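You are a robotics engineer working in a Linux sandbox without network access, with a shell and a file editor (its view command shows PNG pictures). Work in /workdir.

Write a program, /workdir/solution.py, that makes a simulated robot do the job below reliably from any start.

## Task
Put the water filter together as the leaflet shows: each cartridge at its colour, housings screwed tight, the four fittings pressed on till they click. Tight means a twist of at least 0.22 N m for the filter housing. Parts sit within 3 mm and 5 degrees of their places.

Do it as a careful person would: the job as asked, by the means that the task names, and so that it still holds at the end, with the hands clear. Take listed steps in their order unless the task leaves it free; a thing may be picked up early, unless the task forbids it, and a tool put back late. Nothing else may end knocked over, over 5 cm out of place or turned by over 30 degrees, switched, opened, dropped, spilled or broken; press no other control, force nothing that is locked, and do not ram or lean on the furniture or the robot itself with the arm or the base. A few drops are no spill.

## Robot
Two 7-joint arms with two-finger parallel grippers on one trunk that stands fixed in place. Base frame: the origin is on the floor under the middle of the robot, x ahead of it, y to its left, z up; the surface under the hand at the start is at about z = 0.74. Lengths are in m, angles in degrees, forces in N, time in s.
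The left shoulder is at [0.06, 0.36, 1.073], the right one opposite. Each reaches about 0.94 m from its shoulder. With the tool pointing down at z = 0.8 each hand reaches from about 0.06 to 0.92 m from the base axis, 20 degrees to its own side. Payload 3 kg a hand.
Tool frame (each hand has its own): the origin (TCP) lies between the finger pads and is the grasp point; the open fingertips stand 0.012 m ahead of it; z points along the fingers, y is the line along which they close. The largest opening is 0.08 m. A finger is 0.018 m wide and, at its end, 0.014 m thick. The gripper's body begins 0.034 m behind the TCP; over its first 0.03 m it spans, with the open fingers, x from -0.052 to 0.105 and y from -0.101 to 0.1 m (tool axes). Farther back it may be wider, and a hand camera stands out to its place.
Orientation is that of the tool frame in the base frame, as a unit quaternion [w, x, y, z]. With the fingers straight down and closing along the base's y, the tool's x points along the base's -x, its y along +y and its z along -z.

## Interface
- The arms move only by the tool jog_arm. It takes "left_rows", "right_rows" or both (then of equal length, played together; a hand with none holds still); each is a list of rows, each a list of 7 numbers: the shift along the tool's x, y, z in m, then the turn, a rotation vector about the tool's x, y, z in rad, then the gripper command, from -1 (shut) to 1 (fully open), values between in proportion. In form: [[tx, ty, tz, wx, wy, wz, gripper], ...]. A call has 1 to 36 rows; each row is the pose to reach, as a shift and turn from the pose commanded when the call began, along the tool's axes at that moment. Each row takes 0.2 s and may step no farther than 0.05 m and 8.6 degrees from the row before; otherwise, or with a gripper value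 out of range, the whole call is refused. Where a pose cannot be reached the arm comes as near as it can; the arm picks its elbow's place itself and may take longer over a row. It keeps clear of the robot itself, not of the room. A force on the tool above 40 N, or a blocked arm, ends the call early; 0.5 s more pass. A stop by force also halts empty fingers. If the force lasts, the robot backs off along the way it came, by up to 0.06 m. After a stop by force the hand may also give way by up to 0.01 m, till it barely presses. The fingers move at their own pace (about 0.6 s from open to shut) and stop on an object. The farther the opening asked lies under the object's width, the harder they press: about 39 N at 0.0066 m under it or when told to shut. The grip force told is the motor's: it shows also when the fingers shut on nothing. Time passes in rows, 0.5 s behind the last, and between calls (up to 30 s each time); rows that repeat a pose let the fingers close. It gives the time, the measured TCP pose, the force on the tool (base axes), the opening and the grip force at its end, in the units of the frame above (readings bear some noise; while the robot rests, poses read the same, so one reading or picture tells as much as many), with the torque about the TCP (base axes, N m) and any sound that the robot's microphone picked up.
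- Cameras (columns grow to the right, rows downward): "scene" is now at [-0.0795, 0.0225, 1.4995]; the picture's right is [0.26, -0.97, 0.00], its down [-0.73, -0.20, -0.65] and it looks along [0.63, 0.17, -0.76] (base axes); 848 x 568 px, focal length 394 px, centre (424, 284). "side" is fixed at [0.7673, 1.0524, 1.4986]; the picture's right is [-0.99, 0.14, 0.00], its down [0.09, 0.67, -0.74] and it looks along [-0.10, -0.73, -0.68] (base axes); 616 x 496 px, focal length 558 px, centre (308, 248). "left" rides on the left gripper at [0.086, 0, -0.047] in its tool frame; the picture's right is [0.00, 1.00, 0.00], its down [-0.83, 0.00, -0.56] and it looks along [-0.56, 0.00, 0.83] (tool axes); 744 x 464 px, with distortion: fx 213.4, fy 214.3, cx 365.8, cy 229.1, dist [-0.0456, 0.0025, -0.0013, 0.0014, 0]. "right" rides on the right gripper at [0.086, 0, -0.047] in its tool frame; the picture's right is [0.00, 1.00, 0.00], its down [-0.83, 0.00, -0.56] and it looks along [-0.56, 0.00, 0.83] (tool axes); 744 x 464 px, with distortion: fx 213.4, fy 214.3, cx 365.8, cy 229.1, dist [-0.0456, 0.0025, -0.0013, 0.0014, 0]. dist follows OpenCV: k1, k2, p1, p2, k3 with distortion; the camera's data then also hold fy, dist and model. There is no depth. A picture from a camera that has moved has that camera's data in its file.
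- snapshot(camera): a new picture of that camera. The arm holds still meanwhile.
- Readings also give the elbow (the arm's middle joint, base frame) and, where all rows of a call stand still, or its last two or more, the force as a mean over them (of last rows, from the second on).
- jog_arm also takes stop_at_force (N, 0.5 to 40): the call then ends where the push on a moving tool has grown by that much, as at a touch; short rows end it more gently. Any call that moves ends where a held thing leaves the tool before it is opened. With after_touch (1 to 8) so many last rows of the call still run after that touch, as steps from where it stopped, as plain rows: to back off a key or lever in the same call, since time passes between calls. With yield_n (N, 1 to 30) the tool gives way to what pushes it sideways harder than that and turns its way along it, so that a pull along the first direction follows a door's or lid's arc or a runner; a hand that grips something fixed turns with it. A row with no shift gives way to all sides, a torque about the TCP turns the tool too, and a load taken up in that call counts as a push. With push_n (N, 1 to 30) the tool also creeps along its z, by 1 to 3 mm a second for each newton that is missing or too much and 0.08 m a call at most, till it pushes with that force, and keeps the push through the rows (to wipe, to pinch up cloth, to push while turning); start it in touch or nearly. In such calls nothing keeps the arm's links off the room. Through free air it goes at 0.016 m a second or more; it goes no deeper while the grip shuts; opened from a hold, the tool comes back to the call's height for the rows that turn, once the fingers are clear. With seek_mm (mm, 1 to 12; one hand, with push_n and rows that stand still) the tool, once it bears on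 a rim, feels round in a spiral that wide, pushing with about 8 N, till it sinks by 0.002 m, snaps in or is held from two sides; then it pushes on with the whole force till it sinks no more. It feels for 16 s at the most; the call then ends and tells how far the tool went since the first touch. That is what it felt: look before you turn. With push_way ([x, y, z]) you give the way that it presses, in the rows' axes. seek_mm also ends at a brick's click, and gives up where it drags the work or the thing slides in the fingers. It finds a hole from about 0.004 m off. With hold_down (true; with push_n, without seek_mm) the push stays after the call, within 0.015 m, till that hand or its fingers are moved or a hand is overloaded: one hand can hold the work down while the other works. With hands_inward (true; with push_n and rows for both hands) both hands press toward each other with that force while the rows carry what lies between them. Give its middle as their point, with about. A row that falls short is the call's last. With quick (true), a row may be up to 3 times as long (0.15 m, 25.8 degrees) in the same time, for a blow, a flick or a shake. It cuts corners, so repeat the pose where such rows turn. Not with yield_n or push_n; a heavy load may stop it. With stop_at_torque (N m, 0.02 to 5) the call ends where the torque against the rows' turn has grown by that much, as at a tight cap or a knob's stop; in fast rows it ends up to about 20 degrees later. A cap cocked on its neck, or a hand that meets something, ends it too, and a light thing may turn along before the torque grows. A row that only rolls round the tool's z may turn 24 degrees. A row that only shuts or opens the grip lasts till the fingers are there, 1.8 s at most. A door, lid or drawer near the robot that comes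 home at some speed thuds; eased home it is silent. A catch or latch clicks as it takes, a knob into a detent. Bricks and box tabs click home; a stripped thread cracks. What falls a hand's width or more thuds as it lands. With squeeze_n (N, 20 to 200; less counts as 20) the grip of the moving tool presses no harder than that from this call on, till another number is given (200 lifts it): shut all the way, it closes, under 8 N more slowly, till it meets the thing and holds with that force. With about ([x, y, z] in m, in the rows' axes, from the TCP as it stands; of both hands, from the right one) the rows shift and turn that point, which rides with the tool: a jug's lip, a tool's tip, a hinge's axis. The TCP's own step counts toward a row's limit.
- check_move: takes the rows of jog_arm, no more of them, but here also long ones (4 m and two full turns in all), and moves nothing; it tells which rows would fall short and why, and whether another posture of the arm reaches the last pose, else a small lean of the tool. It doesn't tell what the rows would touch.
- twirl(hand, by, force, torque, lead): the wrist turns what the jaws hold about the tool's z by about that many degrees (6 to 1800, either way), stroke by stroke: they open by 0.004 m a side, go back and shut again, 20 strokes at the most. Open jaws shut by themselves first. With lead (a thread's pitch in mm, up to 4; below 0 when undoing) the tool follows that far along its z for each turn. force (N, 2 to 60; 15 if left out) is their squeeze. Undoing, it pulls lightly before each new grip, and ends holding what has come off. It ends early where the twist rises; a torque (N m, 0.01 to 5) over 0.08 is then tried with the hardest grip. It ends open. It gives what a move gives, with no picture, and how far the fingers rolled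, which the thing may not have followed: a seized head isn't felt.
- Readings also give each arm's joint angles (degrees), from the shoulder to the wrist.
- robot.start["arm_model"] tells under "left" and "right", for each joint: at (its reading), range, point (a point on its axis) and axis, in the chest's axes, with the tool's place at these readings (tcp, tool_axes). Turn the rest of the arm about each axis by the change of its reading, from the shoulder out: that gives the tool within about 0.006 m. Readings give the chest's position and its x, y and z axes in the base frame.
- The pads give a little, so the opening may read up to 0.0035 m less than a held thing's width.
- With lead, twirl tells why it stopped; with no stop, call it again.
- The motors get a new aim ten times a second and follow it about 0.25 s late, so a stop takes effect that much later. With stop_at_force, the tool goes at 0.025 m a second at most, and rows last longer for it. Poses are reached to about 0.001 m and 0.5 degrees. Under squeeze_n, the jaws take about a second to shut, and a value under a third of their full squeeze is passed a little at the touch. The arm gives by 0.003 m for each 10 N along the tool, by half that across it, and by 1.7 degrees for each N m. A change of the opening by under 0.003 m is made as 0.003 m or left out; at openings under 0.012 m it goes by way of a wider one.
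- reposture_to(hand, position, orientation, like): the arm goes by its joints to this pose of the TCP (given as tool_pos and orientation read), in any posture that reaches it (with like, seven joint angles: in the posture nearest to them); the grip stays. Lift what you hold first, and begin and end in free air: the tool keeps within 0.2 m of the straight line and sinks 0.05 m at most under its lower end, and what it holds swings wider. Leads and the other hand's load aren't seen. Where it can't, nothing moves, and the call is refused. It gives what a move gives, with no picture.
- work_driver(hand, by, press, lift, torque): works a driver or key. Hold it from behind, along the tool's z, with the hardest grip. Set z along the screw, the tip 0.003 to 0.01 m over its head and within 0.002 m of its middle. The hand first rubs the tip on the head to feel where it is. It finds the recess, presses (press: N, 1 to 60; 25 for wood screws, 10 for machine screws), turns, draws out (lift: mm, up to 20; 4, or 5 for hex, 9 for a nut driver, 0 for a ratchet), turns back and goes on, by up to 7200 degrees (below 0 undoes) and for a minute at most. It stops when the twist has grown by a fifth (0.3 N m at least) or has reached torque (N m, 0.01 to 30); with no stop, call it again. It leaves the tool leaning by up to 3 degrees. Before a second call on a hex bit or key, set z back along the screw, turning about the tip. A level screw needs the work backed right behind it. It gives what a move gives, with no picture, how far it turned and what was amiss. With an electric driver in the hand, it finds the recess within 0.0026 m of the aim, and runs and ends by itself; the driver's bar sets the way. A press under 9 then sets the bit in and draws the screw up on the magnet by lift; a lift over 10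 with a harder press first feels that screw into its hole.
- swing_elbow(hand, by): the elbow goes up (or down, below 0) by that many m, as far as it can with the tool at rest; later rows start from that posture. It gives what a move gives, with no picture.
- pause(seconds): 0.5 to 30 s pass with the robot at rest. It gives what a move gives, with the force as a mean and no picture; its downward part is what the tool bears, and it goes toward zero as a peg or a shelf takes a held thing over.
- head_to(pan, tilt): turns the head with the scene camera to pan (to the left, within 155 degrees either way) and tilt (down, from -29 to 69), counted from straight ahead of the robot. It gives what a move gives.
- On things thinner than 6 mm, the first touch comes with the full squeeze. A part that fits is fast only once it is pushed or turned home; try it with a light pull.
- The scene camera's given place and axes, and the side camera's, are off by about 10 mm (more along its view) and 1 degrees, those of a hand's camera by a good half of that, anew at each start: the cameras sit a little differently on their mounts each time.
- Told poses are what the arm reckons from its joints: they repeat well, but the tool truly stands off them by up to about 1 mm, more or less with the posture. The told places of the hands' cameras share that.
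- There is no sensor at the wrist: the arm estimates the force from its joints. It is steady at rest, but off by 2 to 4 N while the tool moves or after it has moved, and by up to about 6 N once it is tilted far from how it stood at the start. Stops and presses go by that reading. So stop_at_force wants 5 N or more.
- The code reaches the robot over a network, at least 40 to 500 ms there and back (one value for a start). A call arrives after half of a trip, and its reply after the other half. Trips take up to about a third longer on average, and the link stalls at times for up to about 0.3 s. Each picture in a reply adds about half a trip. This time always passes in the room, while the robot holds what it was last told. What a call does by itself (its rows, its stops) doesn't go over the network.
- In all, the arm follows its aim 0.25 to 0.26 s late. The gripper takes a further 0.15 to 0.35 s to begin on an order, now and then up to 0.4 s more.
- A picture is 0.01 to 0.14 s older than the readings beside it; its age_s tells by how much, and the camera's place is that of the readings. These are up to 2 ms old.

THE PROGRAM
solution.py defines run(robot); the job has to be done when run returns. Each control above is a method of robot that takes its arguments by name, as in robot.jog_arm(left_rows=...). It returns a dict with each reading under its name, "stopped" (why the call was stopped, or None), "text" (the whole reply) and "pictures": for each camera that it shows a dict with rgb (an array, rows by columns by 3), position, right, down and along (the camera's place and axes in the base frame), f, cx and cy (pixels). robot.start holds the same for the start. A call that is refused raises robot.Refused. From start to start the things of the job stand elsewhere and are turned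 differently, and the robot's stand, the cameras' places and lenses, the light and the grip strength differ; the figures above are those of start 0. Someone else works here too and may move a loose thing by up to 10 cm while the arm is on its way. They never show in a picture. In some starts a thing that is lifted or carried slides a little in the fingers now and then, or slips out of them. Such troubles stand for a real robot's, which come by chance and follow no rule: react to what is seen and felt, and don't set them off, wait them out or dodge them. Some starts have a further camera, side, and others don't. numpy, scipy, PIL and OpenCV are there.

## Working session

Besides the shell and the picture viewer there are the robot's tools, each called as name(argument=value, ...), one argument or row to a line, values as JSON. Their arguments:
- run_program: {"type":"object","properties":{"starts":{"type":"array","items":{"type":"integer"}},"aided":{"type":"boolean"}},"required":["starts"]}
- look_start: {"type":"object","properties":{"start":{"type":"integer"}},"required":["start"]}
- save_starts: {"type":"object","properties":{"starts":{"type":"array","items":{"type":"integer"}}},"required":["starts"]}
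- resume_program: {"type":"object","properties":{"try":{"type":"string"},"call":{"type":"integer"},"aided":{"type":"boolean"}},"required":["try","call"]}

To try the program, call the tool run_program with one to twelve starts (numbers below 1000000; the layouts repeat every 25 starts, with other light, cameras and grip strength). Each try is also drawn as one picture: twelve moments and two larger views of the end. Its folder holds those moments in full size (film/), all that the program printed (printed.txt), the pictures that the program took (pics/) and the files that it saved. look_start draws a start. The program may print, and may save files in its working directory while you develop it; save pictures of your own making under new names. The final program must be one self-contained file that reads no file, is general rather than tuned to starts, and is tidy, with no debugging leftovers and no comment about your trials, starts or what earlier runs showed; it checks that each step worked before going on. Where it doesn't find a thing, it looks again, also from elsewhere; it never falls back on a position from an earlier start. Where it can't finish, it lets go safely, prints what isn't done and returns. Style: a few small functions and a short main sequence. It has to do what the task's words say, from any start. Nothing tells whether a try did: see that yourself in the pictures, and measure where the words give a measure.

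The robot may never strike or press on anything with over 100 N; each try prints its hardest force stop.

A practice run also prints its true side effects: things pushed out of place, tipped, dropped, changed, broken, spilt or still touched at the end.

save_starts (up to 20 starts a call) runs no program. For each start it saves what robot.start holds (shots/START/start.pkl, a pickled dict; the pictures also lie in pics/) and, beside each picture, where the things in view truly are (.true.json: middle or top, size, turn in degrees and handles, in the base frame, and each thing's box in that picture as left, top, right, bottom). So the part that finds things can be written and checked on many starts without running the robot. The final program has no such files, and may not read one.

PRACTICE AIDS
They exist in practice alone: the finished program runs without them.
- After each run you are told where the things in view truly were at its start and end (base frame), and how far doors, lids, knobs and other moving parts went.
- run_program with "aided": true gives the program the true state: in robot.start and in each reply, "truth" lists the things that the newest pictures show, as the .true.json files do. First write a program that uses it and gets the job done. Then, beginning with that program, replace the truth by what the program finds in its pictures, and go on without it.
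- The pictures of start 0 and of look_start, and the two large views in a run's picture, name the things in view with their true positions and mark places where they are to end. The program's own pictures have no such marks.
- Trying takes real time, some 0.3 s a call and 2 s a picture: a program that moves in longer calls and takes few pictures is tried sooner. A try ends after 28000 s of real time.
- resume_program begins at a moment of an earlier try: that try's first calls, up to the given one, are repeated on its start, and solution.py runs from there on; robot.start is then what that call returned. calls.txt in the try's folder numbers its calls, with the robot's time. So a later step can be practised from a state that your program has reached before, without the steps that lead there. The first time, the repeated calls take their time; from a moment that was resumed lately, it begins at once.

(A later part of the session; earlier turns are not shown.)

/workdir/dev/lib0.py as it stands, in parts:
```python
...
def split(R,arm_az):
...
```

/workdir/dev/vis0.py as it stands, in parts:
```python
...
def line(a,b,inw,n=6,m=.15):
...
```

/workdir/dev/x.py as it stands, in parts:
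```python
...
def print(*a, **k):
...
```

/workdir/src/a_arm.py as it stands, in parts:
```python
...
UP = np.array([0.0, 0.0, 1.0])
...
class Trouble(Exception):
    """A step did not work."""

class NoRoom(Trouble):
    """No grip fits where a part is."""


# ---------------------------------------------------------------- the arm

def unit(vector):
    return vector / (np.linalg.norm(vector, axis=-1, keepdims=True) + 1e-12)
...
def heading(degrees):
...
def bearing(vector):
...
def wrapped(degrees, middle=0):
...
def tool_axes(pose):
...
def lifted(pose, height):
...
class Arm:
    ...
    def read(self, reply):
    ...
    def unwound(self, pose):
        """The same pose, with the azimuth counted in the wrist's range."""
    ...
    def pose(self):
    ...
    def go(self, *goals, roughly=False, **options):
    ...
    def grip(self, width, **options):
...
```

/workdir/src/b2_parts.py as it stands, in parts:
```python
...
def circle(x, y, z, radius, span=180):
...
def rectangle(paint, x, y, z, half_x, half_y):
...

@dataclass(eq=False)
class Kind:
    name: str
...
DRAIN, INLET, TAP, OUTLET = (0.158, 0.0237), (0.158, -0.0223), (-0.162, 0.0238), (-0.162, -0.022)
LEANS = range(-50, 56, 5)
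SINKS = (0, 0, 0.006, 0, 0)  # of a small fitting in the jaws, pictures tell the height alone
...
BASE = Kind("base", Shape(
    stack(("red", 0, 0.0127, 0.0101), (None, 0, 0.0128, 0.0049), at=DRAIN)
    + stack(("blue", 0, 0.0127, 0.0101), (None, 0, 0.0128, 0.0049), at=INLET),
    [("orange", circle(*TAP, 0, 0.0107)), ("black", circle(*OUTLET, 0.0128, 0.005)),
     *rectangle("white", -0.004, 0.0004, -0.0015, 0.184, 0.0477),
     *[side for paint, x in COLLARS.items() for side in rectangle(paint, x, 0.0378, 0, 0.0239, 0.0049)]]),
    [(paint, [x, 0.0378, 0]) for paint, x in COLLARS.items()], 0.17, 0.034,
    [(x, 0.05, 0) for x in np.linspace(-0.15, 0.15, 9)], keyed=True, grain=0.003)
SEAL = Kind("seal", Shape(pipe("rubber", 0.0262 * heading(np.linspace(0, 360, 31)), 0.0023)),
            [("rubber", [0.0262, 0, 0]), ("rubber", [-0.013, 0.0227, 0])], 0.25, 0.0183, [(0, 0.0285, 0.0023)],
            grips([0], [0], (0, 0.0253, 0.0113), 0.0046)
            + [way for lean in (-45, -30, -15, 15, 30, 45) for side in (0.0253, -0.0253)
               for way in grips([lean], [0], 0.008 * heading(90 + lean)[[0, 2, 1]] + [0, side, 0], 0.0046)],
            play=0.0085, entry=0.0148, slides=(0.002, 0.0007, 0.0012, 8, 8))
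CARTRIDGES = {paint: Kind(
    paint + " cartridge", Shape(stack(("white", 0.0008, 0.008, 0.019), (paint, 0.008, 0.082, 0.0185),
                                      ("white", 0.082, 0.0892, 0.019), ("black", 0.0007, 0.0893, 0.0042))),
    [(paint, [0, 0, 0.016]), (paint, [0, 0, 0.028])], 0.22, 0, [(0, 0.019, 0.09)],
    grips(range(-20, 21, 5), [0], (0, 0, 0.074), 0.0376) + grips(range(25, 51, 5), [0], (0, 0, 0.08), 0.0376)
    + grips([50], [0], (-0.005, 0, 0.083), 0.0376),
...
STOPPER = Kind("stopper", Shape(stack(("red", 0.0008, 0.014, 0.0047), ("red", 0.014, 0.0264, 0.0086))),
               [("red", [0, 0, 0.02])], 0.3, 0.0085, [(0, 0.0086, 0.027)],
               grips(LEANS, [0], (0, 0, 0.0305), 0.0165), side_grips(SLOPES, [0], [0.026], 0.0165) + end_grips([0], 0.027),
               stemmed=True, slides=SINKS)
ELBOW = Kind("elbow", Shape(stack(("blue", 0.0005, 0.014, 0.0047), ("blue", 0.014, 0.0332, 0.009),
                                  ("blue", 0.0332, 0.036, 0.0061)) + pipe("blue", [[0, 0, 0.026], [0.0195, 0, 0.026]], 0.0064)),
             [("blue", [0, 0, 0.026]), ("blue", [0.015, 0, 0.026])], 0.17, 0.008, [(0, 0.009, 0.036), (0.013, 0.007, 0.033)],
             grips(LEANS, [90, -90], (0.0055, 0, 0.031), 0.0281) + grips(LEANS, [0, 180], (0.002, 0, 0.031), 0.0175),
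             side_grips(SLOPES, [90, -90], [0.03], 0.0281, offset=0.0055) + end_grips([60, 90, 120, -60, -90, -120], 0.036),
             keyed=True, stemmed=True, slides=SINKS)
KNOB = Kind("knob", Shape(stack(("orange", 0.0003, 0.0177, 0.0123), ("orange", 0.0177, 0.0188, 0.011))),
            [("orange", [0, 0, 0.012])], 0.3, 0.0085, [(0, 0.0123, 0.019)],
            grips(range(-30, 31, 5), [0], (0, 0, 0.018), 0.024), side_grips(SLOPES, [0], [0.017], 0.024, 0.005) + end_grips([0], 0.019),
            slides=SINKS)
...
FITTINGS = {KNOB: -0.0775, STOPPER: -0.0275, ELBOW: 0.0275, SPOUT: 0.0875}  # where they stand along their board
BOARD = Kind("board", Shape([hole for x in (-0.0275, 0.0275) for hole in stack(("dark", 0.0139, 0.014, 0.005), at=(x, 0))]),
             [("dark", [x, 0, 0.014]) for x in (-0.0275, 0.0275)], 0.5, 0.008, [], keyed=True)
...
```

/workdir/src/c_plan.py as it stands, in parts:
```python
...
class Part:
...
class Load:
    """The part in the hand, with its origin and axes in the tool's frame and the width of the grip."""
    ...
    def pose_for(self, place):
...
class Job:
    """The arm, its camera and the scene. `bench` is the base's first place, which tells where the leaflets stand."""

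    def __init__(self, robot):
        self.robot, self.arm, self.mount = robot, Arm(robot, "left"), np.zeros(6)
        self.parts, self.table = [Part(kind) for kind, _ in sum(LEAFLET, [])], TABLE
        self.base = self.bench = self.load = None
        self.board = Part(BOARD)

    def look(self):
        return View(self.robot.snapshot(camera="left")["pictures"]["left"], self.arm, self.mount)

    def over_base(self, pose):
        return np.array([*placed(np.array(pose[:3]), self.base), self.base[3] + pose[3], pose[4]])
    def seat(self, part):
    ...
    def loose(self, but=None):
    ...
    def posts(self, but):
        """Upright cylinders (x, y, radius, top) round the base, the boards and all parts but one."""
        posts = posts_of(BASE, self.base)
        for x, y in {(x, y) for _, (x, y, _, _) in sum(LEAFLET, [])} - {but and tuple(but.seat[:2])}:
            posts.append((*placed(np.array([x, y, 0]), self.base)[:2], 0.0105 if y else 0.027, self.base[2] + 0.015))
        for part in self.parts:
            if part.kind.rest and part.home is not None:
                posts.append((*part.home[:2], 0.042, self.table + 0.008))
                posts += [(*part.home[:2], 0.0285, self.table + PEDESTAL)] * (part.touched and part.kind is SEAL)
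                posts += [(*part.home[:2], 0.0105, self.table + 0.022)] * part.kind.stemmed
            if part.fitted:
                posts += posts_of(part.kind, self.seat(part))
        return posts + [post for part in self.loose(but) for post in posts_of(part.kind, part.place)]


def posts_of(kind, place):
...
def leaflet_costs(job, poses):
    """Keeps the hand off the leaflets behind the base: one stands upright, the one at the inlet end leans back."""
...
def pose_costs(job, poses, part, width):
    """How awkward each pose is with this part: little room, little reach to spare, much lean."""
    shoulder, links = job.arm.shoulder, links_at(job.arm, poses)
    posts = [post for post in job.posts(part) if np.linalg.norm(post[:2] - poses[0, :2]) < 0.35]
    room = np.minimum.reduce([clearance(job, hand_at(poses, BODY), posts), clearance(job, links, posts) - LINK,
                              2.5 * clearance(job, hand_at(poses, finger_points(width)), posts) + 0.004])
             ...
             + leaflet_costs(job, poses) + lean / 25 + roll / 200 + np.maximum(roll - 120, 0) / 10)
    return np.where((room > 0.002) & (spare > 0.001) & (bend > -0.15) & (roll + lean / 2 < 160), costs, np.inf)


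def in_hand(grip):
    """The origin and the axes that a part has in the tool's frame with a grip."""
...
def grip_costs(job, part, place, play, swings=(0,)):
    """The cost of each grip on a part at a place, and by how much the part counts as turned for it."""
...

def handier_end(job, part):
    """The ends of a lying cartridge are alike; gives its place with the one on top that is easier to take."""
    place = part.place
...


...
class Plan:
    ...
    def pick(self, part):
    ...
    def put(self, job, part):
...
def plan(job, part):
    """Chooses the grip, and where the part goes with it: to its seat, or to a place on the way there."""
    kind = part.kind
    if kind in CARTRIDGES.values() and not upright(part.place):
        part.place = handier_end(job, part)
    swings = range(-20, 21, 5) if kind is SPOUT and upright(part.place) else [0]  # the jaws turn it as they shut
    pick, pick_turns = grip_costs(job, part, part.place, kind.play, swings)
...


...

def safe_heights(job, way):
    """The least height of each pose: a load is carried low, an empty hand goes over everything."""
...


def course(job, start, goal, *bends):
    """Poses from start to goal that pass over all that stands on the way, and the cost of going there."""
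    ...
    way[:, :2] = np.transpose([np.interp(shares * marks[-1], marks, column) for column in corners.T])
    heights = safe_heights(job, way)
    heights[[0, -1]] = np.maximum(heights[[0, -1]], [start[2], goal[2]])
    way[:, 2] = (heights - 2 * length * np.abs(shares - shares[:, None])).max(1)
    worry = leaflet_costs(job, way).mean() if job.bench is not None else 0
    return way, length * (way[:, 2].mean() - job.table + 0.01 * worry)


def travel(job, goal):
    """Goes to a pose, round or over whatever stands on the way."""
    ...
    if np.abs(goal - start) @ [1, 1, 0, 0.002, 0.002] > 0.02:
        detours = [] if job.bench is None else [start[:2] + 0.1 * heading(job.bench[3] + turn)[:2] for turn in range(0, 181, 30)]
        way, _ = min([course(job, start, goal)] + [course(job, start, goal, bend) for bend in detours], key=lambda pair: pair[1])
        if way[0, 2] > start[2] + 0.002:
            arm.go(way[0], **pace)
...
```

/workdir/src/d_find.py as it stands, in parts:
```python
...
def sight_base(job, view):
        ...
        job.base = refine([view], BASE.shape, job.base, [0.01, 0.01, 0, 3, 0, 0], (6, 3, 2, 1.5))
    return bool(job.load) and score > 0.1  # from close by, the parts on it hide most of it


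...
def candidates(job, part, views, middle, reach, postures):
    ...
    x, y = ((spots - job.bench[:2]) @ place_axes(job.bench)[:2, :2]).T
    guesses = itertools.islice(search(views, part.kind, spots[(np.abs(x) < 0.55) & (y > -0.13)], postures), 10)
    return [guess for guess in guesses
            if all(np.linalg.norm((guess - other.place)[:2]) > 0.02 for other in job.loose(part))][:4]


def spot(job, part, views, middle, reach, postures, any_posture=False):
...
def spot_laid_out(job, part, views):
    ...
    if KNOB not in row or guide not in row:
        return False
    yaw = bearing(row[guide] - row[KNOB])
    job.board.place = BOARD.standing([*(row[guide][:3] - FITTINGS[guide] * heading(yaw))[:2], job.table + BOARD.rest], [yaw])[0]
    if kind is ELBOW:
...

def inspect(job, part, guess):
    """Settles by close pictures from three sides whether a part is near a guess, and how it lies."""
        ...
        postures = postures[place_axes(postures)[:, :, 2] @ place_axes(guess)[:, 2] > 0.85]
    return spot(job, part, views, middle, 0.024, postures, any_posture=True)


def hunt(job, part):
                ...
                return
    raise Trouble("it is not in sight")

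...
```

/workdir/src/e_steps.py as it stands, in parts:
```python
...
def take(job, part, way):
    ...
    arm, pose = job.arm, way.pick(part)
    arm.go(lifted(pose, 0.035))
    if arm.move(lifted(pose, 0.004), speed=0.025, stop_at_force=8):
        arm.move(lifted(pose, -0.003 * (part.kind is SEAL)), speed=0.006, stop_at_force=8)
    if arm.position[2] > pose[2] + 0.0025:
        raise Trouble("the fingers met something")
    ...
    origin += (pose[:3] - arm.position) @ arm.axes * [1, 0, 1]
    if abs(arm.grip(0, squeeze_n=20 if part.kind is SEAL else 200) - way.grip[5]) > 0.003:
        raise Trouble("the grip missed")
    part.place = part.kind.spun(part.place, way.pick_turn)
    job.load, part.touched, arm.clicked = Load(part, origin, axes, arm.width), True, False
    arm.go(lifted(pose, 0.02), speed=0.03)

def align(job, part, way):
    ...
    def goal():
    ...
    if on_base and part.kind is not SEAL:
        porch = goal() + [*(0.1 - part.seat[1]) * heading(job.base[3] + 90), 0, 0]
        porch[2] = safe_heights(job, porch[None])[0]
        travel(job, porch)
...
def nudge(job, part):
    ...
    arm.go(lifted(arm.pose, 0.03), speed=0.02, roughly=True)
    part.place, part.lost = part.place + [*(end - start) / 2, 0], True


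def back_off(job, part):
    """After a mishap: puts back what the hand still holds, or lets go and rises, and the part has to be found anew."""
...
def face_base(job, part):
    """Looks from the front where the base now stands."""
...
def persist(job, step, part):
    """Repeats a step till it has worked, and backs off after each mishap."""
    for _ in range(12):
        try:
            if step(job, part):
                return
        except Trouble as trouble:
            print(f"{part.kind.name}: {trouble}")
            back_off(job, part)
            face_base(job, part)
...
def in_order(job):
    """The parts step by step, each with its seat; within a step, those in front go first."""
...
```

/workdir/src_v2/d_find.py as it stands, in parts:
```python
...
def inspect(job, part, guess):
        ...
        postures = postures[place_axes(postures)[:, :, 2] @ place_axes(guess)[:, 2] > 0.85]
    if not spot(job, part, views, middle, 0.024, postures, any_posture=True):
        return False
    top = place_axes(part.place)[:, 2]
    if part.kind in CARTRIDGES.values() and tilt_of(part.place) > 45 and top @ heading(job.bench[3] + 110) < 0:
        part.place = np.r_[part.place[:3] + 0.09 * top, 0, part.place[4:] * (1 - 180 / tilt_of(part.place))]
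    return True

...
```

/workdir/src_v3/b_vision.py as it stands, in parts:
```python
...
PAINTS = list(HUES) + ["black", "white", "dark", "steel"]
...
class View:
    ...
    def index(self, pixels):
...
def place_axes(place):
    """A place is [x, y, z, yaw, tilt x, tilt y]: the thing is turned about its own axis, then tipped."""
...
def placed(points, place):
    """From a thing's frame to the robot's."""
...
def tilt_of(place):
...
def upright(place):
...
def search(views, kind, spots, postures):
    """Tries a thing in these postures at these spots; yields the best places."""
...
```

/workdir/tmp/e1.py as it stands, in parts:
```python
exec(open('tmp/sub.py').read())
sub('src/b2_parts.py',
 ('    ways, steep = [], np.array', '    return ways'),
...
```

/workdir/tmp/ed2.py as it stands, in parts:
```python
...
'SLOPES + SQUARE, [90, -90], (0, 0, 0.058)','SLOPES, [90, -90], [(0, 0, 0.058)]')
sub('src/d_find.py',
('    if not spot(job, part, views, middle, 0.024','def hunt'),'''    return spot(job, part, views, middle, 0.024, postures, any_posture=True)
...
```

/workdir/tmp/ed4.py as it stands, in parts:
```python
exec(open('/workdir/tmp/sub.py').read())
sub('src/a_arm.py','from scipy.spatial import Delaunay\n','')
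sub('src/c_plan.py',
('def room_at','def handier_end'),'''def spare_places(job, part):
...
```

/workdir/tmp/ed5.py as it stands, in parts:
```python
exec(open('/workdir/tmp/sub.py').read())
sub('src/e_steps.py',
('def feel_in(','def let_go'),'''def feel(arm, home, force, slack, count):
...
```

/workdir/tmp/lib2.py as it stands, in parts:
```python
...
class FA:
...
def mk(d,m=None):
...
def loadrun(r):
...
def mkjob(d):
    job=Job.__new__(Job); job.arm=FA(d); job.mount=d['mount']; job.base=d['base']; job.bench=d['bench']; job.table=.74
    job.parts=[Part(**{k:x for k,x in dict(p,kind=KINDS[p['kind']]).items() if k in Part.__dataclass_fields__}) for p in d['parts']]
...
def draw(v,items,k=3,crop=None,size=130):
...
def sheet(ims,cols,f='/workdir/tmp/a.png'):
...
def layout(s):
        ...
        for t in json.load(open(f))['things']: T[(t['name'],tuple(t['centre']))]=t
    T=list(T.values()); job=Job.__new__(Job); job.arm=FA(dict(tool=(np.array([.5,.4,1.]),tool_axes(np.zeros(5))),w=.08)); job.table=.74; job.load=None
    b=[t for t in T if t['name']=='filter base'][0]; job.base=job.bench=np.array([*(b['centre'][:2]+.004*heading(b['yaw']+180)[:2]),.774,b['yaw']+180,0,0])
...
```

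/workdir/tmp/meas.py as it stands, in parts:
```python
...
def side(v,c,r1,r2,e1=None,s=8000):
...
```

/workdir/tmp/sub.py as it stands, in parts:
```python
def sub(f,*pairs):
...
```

View /workdir/tmp/a.png

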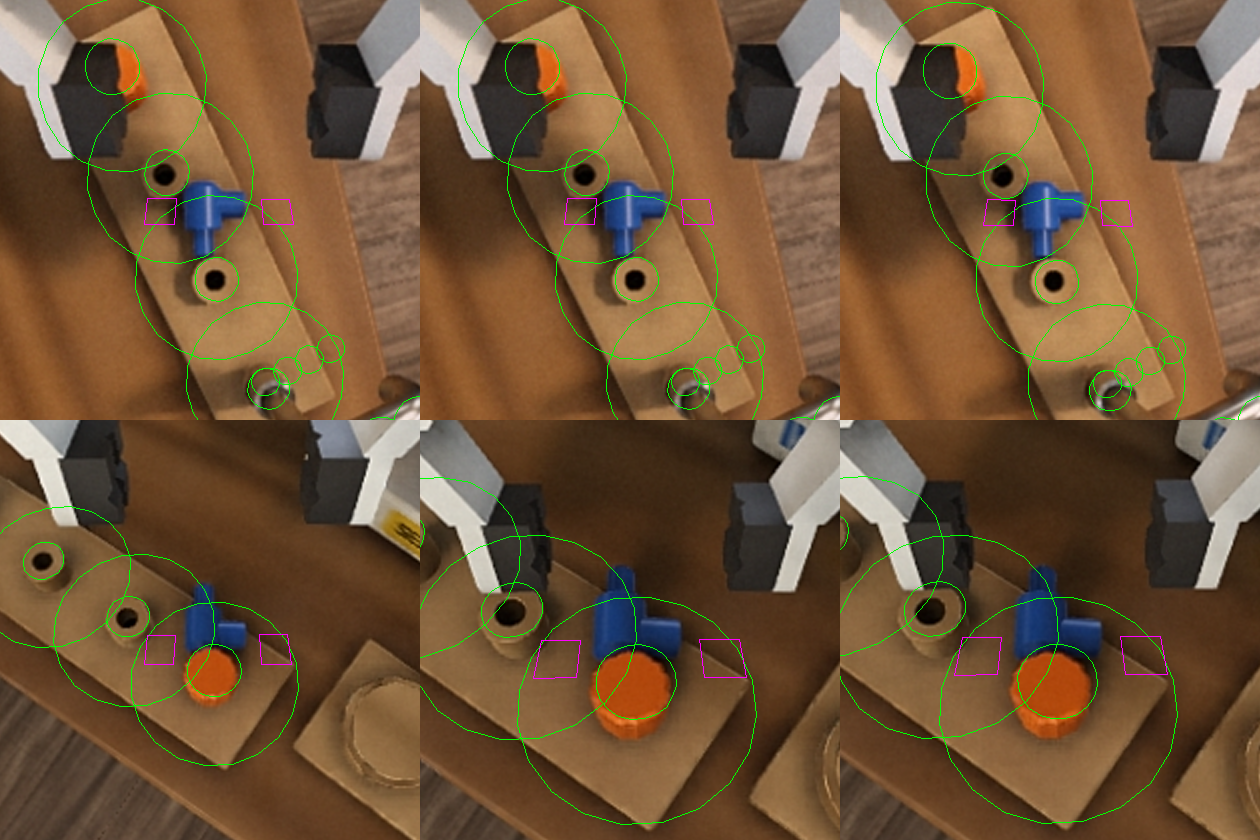

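```bash
cd /workdir && cat > tmp/v3.py <<'E'
exec(open('/workdir/tmp/lib2.py').read())
D=loadrun('050_start82'); ims=[]
for n,d in D.items():
    if d['part']=='knob' and n>940 and len(ims)<18:
        t=[t for t in d['truth'] if 'knob' in t['name']]
        if t and d['load'] is None and np.linalg.norm(d['position']-np.array(t[0]['centre']))<.27:
            ims.append(draw(mk(d),[],4,t[0]['centre'],54)); print(n,t[0]['centre'],t[0]['tilt'],end=' | ')
sheet(ims,6)
E
python tmp/v3.py
```

```text
943 [0.335, 0.105, 0.752] 88 | 946 [0.335, 0.105, 0.752] 88 | 950 [0.335, 0.105, 0.752] 88 | 953 [0.335, 0.105, 0.752] 88 | 955 [0.335, 0.105, 0.752] 88 | 977 [0.627, 0.421, 0.77] 88 | 980 [0.627, 0.421, 0.77] 88 | 984 [0.627, 0.421, 0.77] 88 | 988 [0.627, 0.421, 0.77] 88 | 990 [0.627, 0.421, 0.77] 88 | 1066 [0.626, 0.421, 0.77] 88 | 1069 [0.626, 0.421, 0.77] 88 | 1073 [0.626, 0.421, 0.77] 88 | 1077 [0.626, 0.421, 0.77] 88 | 1079 [0.626, 0.421, 0.77] 88 | 1109 [0.627, 0.42, 0.77] 88 | 1112 [0.627, 0.42, 0.77] 88 | 1116 [0.627, 0.42, 0.77] 88 | 
```

View /workdir/tmp/a.png

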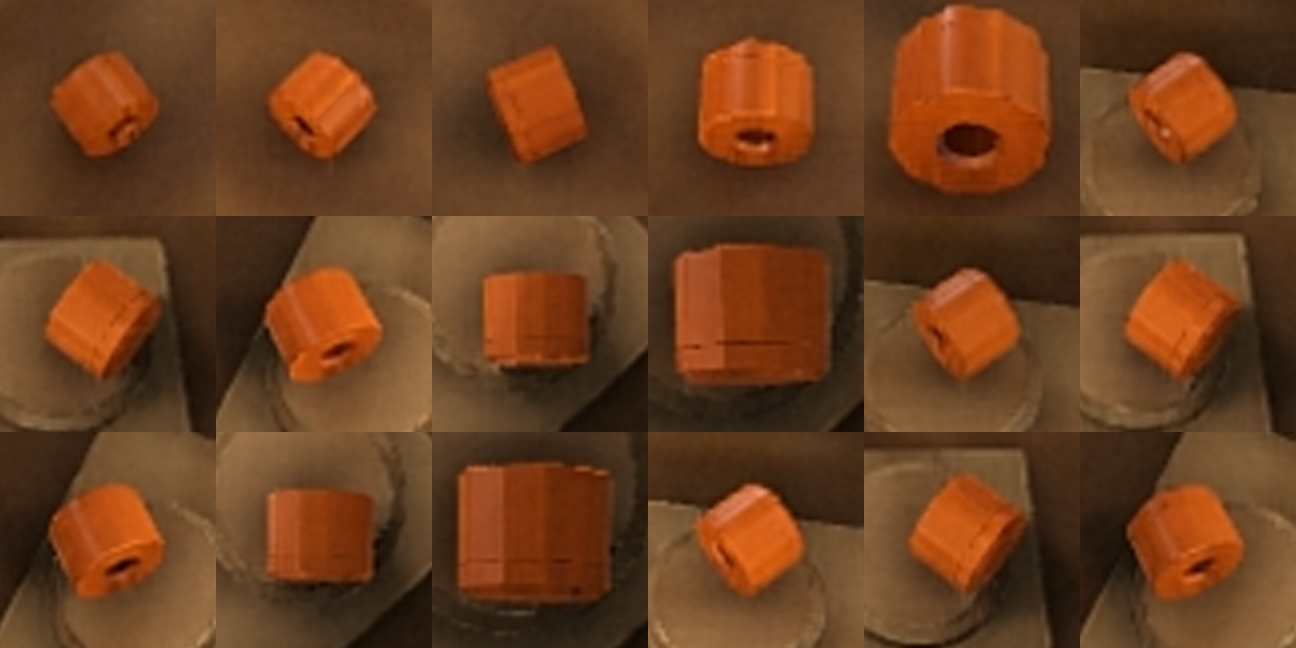

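```bash
cd /workdir && rm -rf src_v4 && cp -r src src_v4 && cat tmp/sub.py && cat > tmp/ed1.py <<'E'
exec(open('/workdir/tmp/sub.py').read())
sub('src/a_arm.py','''class NoRoom(Trouble):
    """No grip fits where a part is."""
''','''class NoRoom(Trouble):
    """No grip fits where a part is."""


class NotFound(Trouble):
    """A part was not seen from any side."""
''')
sub('src/b2_parts.py','''[(x, 0.05, 0) for x in np.linspace(-0.15, 0.15, 9)], keyed=True''','''[(x, 0.05, 0) for x in np.linspace(-0.14, 0.132, 9)], keyed=True''',
 '''LEANS = range(''','''CORNERS = np.array([[x, y, 0] for x in (-0.174, 0.166) for y in (-0.034, 0.034)])
LEANS = range(''')
sub('src/c_plan.py','''        posts = posts_of(BASE, self.base)
''','''        posts = posts_of(BASE, self.base) + [(x, y, 0.018, z) for x, y, z in placed(CORNERS, self.base)]
''','''        self.board = Part(BOARD)
''','''        self.board, self.mishaps = Part(BOARD), []
''','''"""The arm, its camera and the scene. `bench` is the base's first place, which tells where the leaflets stand."""''',
'''"""The arm, its camera and the scene.

    `bench` is the base's first place, which tells where the leaflets and the table's edge are.
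    `mishaps` lists poses that have been of no use for the part in hand, each with what another try costs.
    """''',
'''    return np.where((room > 0.002) &''','''    for pose, cost in job.mishaps:
        costs[(np.abs(wrapped(poses - pose)) < [0.007, 0.007, 0.007, 15, 12]).all(1)] += cost
    return np.where((room > 0.002) &''',
('def handier_end(job, part):','@dataclass\nclass Plan:'),'''def both_ends(part):
    """The place of a lying cylinder, and the one with its ends changed over."""
    place = part.place
    return place, np.r_[placed(part.kind.posts[0][2] * UP, place), 0, place[4:] * (1 - 180 / tilt_of(place))]


''',
'''    if kind in CARTRIDGES.values() and not upright(part.place):
        part.place = handier_end(job, part)
''','''    if kind in CARTRIDGES.values() and not upright(part.place):  # its ends are alike
        part.place = min(both_ends(part), key=lambda end: grip_costs(job, part, end, kind.play)[0][:len(kind.grips)].min())
''')
sub('src/d_find.py','''    return bool(job.load) and score > 0.1  # from close by, the parts on it hide most of it
''','''        return False
    return score > 0.1 or job.load.part.kind in FITTINGS  # it is mostly hidden from close by; a click will tell
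''',
'''    guesses = itertools.islice(search(views, part.kind, spots[(np.abs(x) < 0.55) & (y > -0.13)], postures), 10)
    return [guess for guess in guesses
            if all(np.linalg.norm((guess - other.place)[:2]) > 0.02 for other in job.loose(part))][:4]
''','''    spots = spots[(np.abs(x) < 0.55) & (y > -0.13) & (np.linalg.norm(spots - job.arm.shoulder[:2], axis=1) < 0.95)]
    guesses = [guess for guess in itertools.islice(search(views, part.kind, spots, postures), 10)
               if all(np.linalg.norm((guess - other.place)[:2]) > 0.02 for other in job.loose(part))][:4]
    if part.touched and part.kind in (STOPPER, ELBOW, KNOB) and np.abs(job.seat(part)[:2] - middle[:2]).max() < reach:
        guesses.insert(0, job.seat(part) + [0, 0, 0.002, 0, 0, 0])  # it may have fallen into its port
    return guesses
''',
'''    return spot(job, part, views, middle, 0.024, postures, any_posture=True)
''','''    if not spot(job, part, views, middle, 0.024, postures, any_posture=True):
        return False
    if kind is KNOB and tilt_of(part.place) > 60:
        part.place = max(both_ends(part), key=lambda end: sum(bore_shown(view, end) for view in views))
    return True
''','''def inspect(job, part, guess):''','''def bore_shown(view, place):
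    """Above 0 if a picture shows the knob's bore at this end of it, below 0 if it shows a plain face."""
    facing = unit(place[:3] - view.eye) @ place_axes(place)[:, 2]
    pixels = view.index(view.pixels(placed(circle(0, 0, 0, 0.002), place)))
    return max(facing - 0.15, 0) * (view.paints[PAINTS.index("dark")][pixels].max() - 0.25)


def inspect(job, part, guess):''','''    raise Trouble("it is not in sight")''','''    raise NotFound("it is not in sight")''')
sub('src/e_steps.py','''    arm.go(lifted(pose, 0.035))
    if arm.move''','''    arm.go(lifted(pose, 0.035))
    part.touched = True
    job.mishaps.append((pose, 8 if upright(part.place) else np.inf))
    if arm.move''','''    if abs(arm.grip(0, squeeze_n=20 if part.kind is SEAL else 200) - way.grip[5]) > 0.003:
        raise Trouble("the grip missed")
''','''    if not -0.003 < arm.grip(0, squeeze_n=20 if part.kind is SEAL else 200) - way.grip[5] < 0.002:
        raise Trouble("the grip missed")
    job.mishaps.pop()
''','''    job.load, part.touched, arm.clicked = Load(part, origin, axes, arm.width), True, False
''','''    job.load, arm.clicked = Load(part, origin, axes, arm.width), False
''','''    part.place, part.lost = part.place + [*(end - start) / 2, 0], True
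''','''    part.place, part.lost = part.place + [*(end - start) / 2, 0], True
    job.mishaps.append((start, 15))
    face_base(job, part)
''','''    for _ in range(12):
        try:
            if step(job, part):
                return
        except Trouble as trouble:
            print(f"{part.kind.name}: {trouble}")
''','''    patience, job.mishaps = 12, []
    while patience > 0:
        patience -= 1
        try:
            if step(job, part):
                return
        except Trouble as trouble:
            print(f"{part.kind.name}: {trouble}")
            patience -= 4 * isinstance(trouble, NotFound)
''')
E
python tmp/ed1.py; sed -i 's/job.table=.74$/job.table=.74; job.mishaps=[]/; s/job.table=.74; job.load=None/job.table=.74; job.load=None; job.mishaps=[]/' tmp/lib2.py; grep -n "mishaps" tmp/lib2.py; cat tmp/pall.sh; cat tmp/pl*.py | head -40
```

```text
def sub(f,*pairs):
    f='/workdir/'+f; s=open(f).read()
    for a,b in zip(pairs[::2],pairs[1::2]):
        if isinstance(a,tuple): i=s.index(a[0]); j=s.index(a[1],i); s=s[:i]+b+s[j:]
        else: assert a in s,(f,a); s=s.replace(a,b)
    open(f,'w').write(s)
19:    job=Job.__new__(Job); job.arm=FA(d); job.mount=d['mount']; job.base=d['base']; job.bench=d['bench']; job.table=.74; job.mishaps=[]
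40:    T=list(T.values()); job=Job.__new__(Job); job.arm=FA(dict(tool=(np.array([.5,.4,1.]),tool_axes(np.zeros(5))),w=.08)); job.table=.74; job.load=None; job.mishaps=[]
cd /workdir; (python tmp/plan3.py $(seq 0 12) > tmp/p1.txt &  python tmp/plan3.py $(seq 13 24) > tmp/p2.txt; wait); cat tmp/p1.txt tmp/p2.txt > tmp/p.txt; python - <<'E'
import re
for l in open('/workdir/tmp/p.txt'):
    P=l.split('|'); o=' |'.join(p.strip() for p in P if 'NO ROOM' in p or ('seal' not in p and max(map(float,re.search(r' c ([\w.]+),([\w.]+)',p).groups()))>=9) or ('STAGE' in p and 'elbow' not in p))
    if o or l.count('STAGE')!=1: print(l[:5],o,l.count('STAGE'))
E
exec(open('/workdir/tmp/lib.py').read())
sys.path.insert(0,'/workdir/tmp')
from tr import truth
class A: shoulder=np.array([.06,.36,1.073])
NM={'seal':'housing seal','housing':'filter housing','yellow cartridge':'sediment','black cartridge':'carbon','green cartridge':'mineral'}
def mkjob(s):
    T=truth(s); j=Job.__new__(Job); j.arm=A; j.table=.74; j.load=None
    j.steps=[[Part(k,se) for k,se in st] for st in LEAFLET]; j.parts=sum(j.steps,[])
    b=[t for t in T if t['name']=='filter base'][0]; j.base=np.array([*b['centre'][:2],.774,b['yaw']+180,0,0]); j.base[:3]+=.004*heading(j.base[3])
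    for p in j.parts:
        t=[t for t in T if NM.get(p.kind.name,p.kind.name) in t['name']][0]; T.remove(t); y=t['yaw']+270
        p.place=np.array([*t['centre'][:2],.74+p.kind.rest,y if p.kind.keyed else 0,0,0]); p.place[:3]-=heading(y)*{'elbow':.0055,'spout':.019}.get(p.kind.name,0)
    return j
if __name__=='__main__':
  for s in map(int,sys.argv[1:]):
    j=mkjob(s)
    for p in j.parts[:10]: p.fitted=True; p.left=p.place
    e=j.parts[10]; np.set_printoptions(precision=0,linewidth=200)
    print(s,'pick\n',grip_costs(j,e,e.place,True)[1].reshape(4,-1)); print('put\n',grip_costs(j,e,j.seat(e),True)[1].reshape(4,-1))
    y,m=grip_costs(j,e,j.parts[9].left,False); print(np.c_[y,m.reshape(36,4,-1)[:,0]][::2])
exec(open('/workdir/tmp/lib2.py').read())
def setpose(job,pose): job.arm.position=job.arm.aim=pose[:3]; job.arm.axes=job.arm.aim_axes=tool_axes(pose)
def route(job,goal):
    start,goal=job.arm.pose,job.arm.unwound(goal)
    det=[start[:2] + 0.1 * heading(job.bench[3] + turn)[:2] for turn in range(0, 181, 30)]
    way,_=min([course(job,start,goal)]+[course(job,start,goal,b) for b in det],key=lambda p:p[1]); setpose(job,goal)
    low=(way[:,None,:3]+(job.load.origin+job.load.part.kind.cloud(np.zeros(6))@job.load.axes.T)@tool_axes(way).swapaxes(1,2))[...,2].min(1)-.74
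    return '%.2f/%.2f'%(low.mean(),low.max())
for s in map(int,sys.argv[1:]):
    job=layout(s); t0=time.time(); out=[]
    for part in in_order(job):
        kind,seat=part.kind,part.seat
        for _ in range(4):
            try: way=plan(job,part)
            except Trouble: out.append(kind.name+' NO ROOM'); break
            pk=way.pick(part); job.load=Load(part,*in_hand(way.grip),way.grip[5]); part.touched=True; job.arm.width=way.grip[5]; pt=job.load.pose_for(way.put(job,part))
            c=[pose_costs(job,p[None],part,way.grip[5]+w)[0] for p,w in((pk,kind.play),(pt,RELEASE))]
            setpose(job,lifted(pk,.02)); r=''
            if way.spot is None and kind is not SEAL:
                porch=pt+[*(.1-seat[1])*heading(job.base[3]+90),0,0]; porch[2]=safe_heights(job,porch[None])[0]; r=route(job,porch)
```

```bash
cd /workdir && cat > tmp/ed2.py <<'E'
exec(open('/workdir/tmp/sub.py').read())
sub('src/c_plan.py',('    worry = leaflet_costs(job, way).mean()','def travel(job, goal):'),'''    if job.bench is None:
        return way, 0
    edge = np.maximum((way[:, :3] - job.bench[:3]) @ heading(job.bench[3] + 90) - 0.1, 0) * bool(job.load)
    return way, length * np.mean(way[:, 2] - job.table + 0.01 * leaflet_costs(job, way) + 2 * edge)


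def detours(job, start, goal):
    """Bends that a course may take: none, one aside, or two along the front of the base, far from the table's edge."""
    yield []
    if job.bench is not None:
        yield from ([start[:2] + 0.1 * heading(job.bench[3] + turn)[:2]] for turn in range(0, 181, 30))
    if job.load:
        ends = np.clip((np.array([start[:3], goal[:3]]) - job.base[:3]) @ heading(job.base[3]), -0.18, 0.18)
        yield from ([job.over_base([x, y, 0, 0, 0])[:2] for x in ends] for y in (0.072, 0.085, 0.1, 0.115))


''',
('''        detours = [] if job.bench is None''','''        if way[0, 2] > start[2]'''),
'''        way, _ = min((course(job, start, goal, *bends) for bends in detours(job, start, goal)), key=lambda pair: pair[1])
''')
sub('src/e_steps.py','''        porch = goal() + [*(0.1 - part.seat[1]) * heading(job.base[3] + 90), 0, 0]
''','''        porch = goal() + [*(0.064 + part.kind.posts[0][1] - part.seat[1]) * heading(job.base[3] + 90), 0, 0]
''')
E
python tmp/ed2.py; cat > tmp/crs.py <<'E'
exec(open('/workdir/tmp/lib2.py').read())
OLD=sys.argv[1]=='old'
if OLD:
    exec(open('/workdir/src_v4/c_plan.py').read().split('def safe_heights')[1].join(['def safe_heights','']))
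def setpose(job,pose): job.arm.position=job.arm.aim=pose[:3]; job.arm.axes=job.arm.aim_axes=tool_axes(pose)
W=[]
def go(self,*goals,**k):
    for g in goals:
        a=self.pose; g=self.unwound(g); n=int(np.linalg.norm((g-a)[:3])/.005)+1
        W.extend(a+(g-a)*t for t in np.linspace(0,1,n+1)[1:]); setpose(job,g)
FA.go=go; FA.joints=np.zeros(7)
im=np.full((1200,1300,3),255,np.uint8); S={}
col={'housing':(255,0,0),'stopper':(0,0,255),'elbow':(255,200,0),'knob':(0,140,255),'spout':(0,0,0)}
for s in map(int,sys.argv[2:]):
    job=layout(s)
    for part in in_order(job):
        kind=part.kind
        if kind is STOPPER: job.base=job.base+[*.026*heading(bearing(job.arm.shoulder-job.base[:3])),0,0,0]
        if kind is not SEAL and kind is not ELBOW:
            way=plan(job,part); job.load=Load(part,*in_hand(way.grip),way.grip[5]); job.arm.width=way.grip[5]; setpose(job,lifted(way.pick(part),.02)); part.touched=True
            pt=job.load.pose_for(way.put(job,part)); porch=pt+[*((.1 if OLD else .064+kind.posts[0][1])-part.seat[1])*heading(job.base[3]+90),0,0]; porch[2]=safe_heights(job,porch[None])[0]
            W.clear(); travel(job,porch); w=np.array(W); o=w[:,:3]+tool_axes(w)@job.load.origin; o=(o-job.bench[:3])@place_axes(job.bench)+[0,0,.034]
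            S.setdefault(kind.name.split()[-1],[]).append([o[:,1].mean(),o[len(o)//4:,1].max(),o[:,2].mean(),o[:,2].max(),len(o)*.005])
            c=col.get(kind.name,(0,160,0)); cv2.polylines(im,[np.int32(np.c_[650+o[:,0]*1400,200+o[:,1]*1400])],False,c,1); cv2.polylines(im,[np.int32(np.c_[650+o[:,0]*1400,1100-o[:,2]*3000])],False,c,1)
        job.load=None; part.fitted=part.touched=True
for k,v in S.items(): print(k,'y mean,max z mean,max len',np.mean(v,0),np.max(v,0))
cv2.rectangle(im,(650-263,133),(650+252,267),(0,0,0),1); cv2.line(im,(0,480),(1300,480),(200,200,200)); cv2.line(im,(0,1100),(1300,1100),(0,0,0)); cv2.imwrite('/workdir/tmp/crs_%s.png'%sys.argv[1],im)
E
(python tmp/crs.py old 0 1 2 3 4 5 6 7 8 9 10 11 > tmp/c1.txt & python tmp/crs.py new 0 1 2 3 4 5 6 7 8 9 10 11 > tmp/c2.txt; wait); cat tmp/c1.txt tmp/c2.txt
```

```text
cartridge y mean,max z mean,max len [0.0716 0.1041 0.0524 0.0696 0.5082] [0.1054 0.2315 0.0659 0.0982 0.805 ]
housing y mean,max z mean,max len [0.0863 0.1111 0.0544 0.0707 0.4346] [0.1409 0.1612 0.0736 0.1028 0.62  ]
stopper y mean,max z mean,max len [0.1339 0.1442 0.0389 0.0472 0.2042] [0.1546 0.1763 0.0442 0.0524 0.23  ]
knob y mean,max z mean,max len [0.1688 0.212  0.0465 0.1106 0.6383] [0.1853 0.2382 0.0583 0.1206 0.73  ]
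spout y mean,max z mean,max len [0.1314 0.1435 0.033  0.0413 0.6554] [0.1636 0.1868 0.0347 0.0413 0.715 ]
cartridge y mean,max z mean,max len [0.0679 0.0899 0.0486 0.0632 0.4993] [0.0935 0.2145 0.0544 0.0911 0.815 ]
housing y mean,max z mean,max len [0.0868 0.1072 0.051  0.0644 0.4407] [0.1365 0.1575 0.0621 0.0877 0.64  ]
stopper y mean,max z mean,max len [0.1156 0.1305 0.037  0.0464 0.2229] [0.1397 0.1621 0.0422 0.0634 0.31  ]
knob y mean,max z mean,max len [0.0998 0.0995 0.0942 0.1174 0.6396] [0.1076 0.1117 0.1048 0.1254 0.7   ]
spout y mean,max z mean,max len [0.0989 0.1085 0.0359 0.0529 0.7121] [0.1086 0.1284 0.0416 0.0532 0.755 ]
```

View /workdir/tmp/crs_new.png

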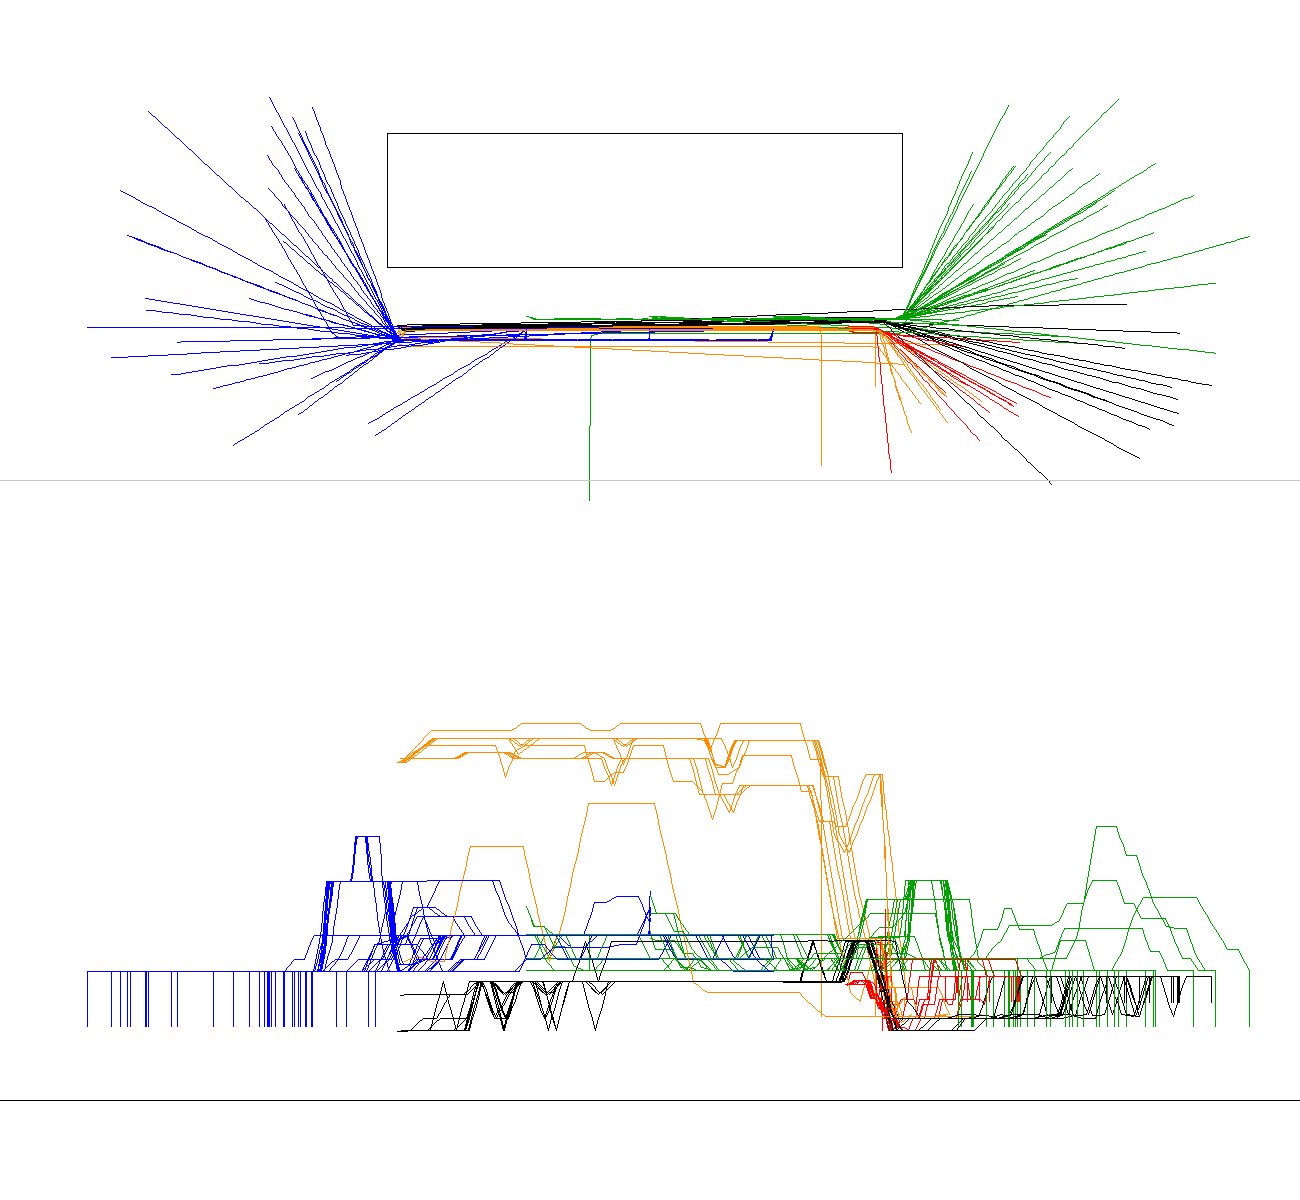

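```bash
cd /workdir && cat > tmp/ed3.py <<'E'
exec(open('/workdir/tmp/sub.py').read())
sub('src/c_plan.py',('def course(job, start, goal, *bends):','''    heights = safe_heights(job, way)'''),'''def course(job, *corners):
    """Poses through these corners that pass over all that stands on the way, and the cost of going there."""
    start, goal, steps = corners[0], corners[-1], np.abs(np.diff(corners, axis=0))
    marks = np.cumsum([0, *np.hypot(*steps.T[:2]) + 0.002 * steps[:, 3:].sum(1) + 1e-6])
    length = marks[-1]
    shares = np.linspace(0, 1, int(length / 0.01) + 2)
    way = np.transpose([np.interp(shares * length, marks, column) for column in np.transpose(corners)])
''',
('def detours(job, start, goal):','def travel(job, goal):'),'''def detours(job, start, goal):
    """Bends that a course may take: none, one aside, or two along the front of the base, far from the table's edge."""
    def bend(point):
        before, after = np.linalg.norm((point - start[:3])[:2]), np.linalg.norm((goal[:3] - point)[:2])
        return np.r_[point, (after * start + before * goal)[3:] / (before + after)]

    yield []
    if job.bench is not None:
        yield from ([bend(start[:3] + 0.1 * heading(job.bench[3] + turn))] for turn in range(0, 181, 30))
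    if job.load:
        ends = np.clip((np.array([start[:3], goal[:3]]) - job.base[:3]) @ heading(job.base[3]), -0.24, 0.24)
        for y in (0.072, 0.085, 0.1, 0.115):
            lane = [bend(placed(np.array([x, y, 0]), job.base)) for x in ends]
            yield lane
            yield [np.r_[pose[:3], wrapped(job.base[3] - 90), pose[4]] for pose in lane]


''','course(job, start, goal, *bends) for bends','course(job, start, *bends, goal) for bends')
E
python tmp/ed3.py; (python tmp/crs.py new 0 1 2 3 4 5 6 7 8 9 10 11 > tmp/c2.txt; wait); cat tmp/c2.txt
```

```text
cartridge y mean,max z mean,max len [0.0687 0.0905 0.0489 0.0607 0.4894] [0.0935 0.2145 0.07   0.1013 0.815 ]
housing y mean,max z mean,max len [0.0884 0.1058 0.0498 0.061  0.4382] [0.1375 0.1598 0.067  0.0877 0.62  ]
stopper y mean,max z mean,max len [0.1058 0.1178 0.0353 0.0485 0.2988] [0.1267 0.1609 0.0431 0.0756 0.36  ]
knob y mean,max z mean,max len [0.1093 0.1086 0.0732 0.1124 0.63  ] [0.1197 0.1211 0.1042 0.1254 0.75  ]
spout y mean,max z mean,max len [0.096  0.0954 0.0353 0.0529 0.7092] [0.1028 0.102  0.0416 0.0532 0.75  ]
```

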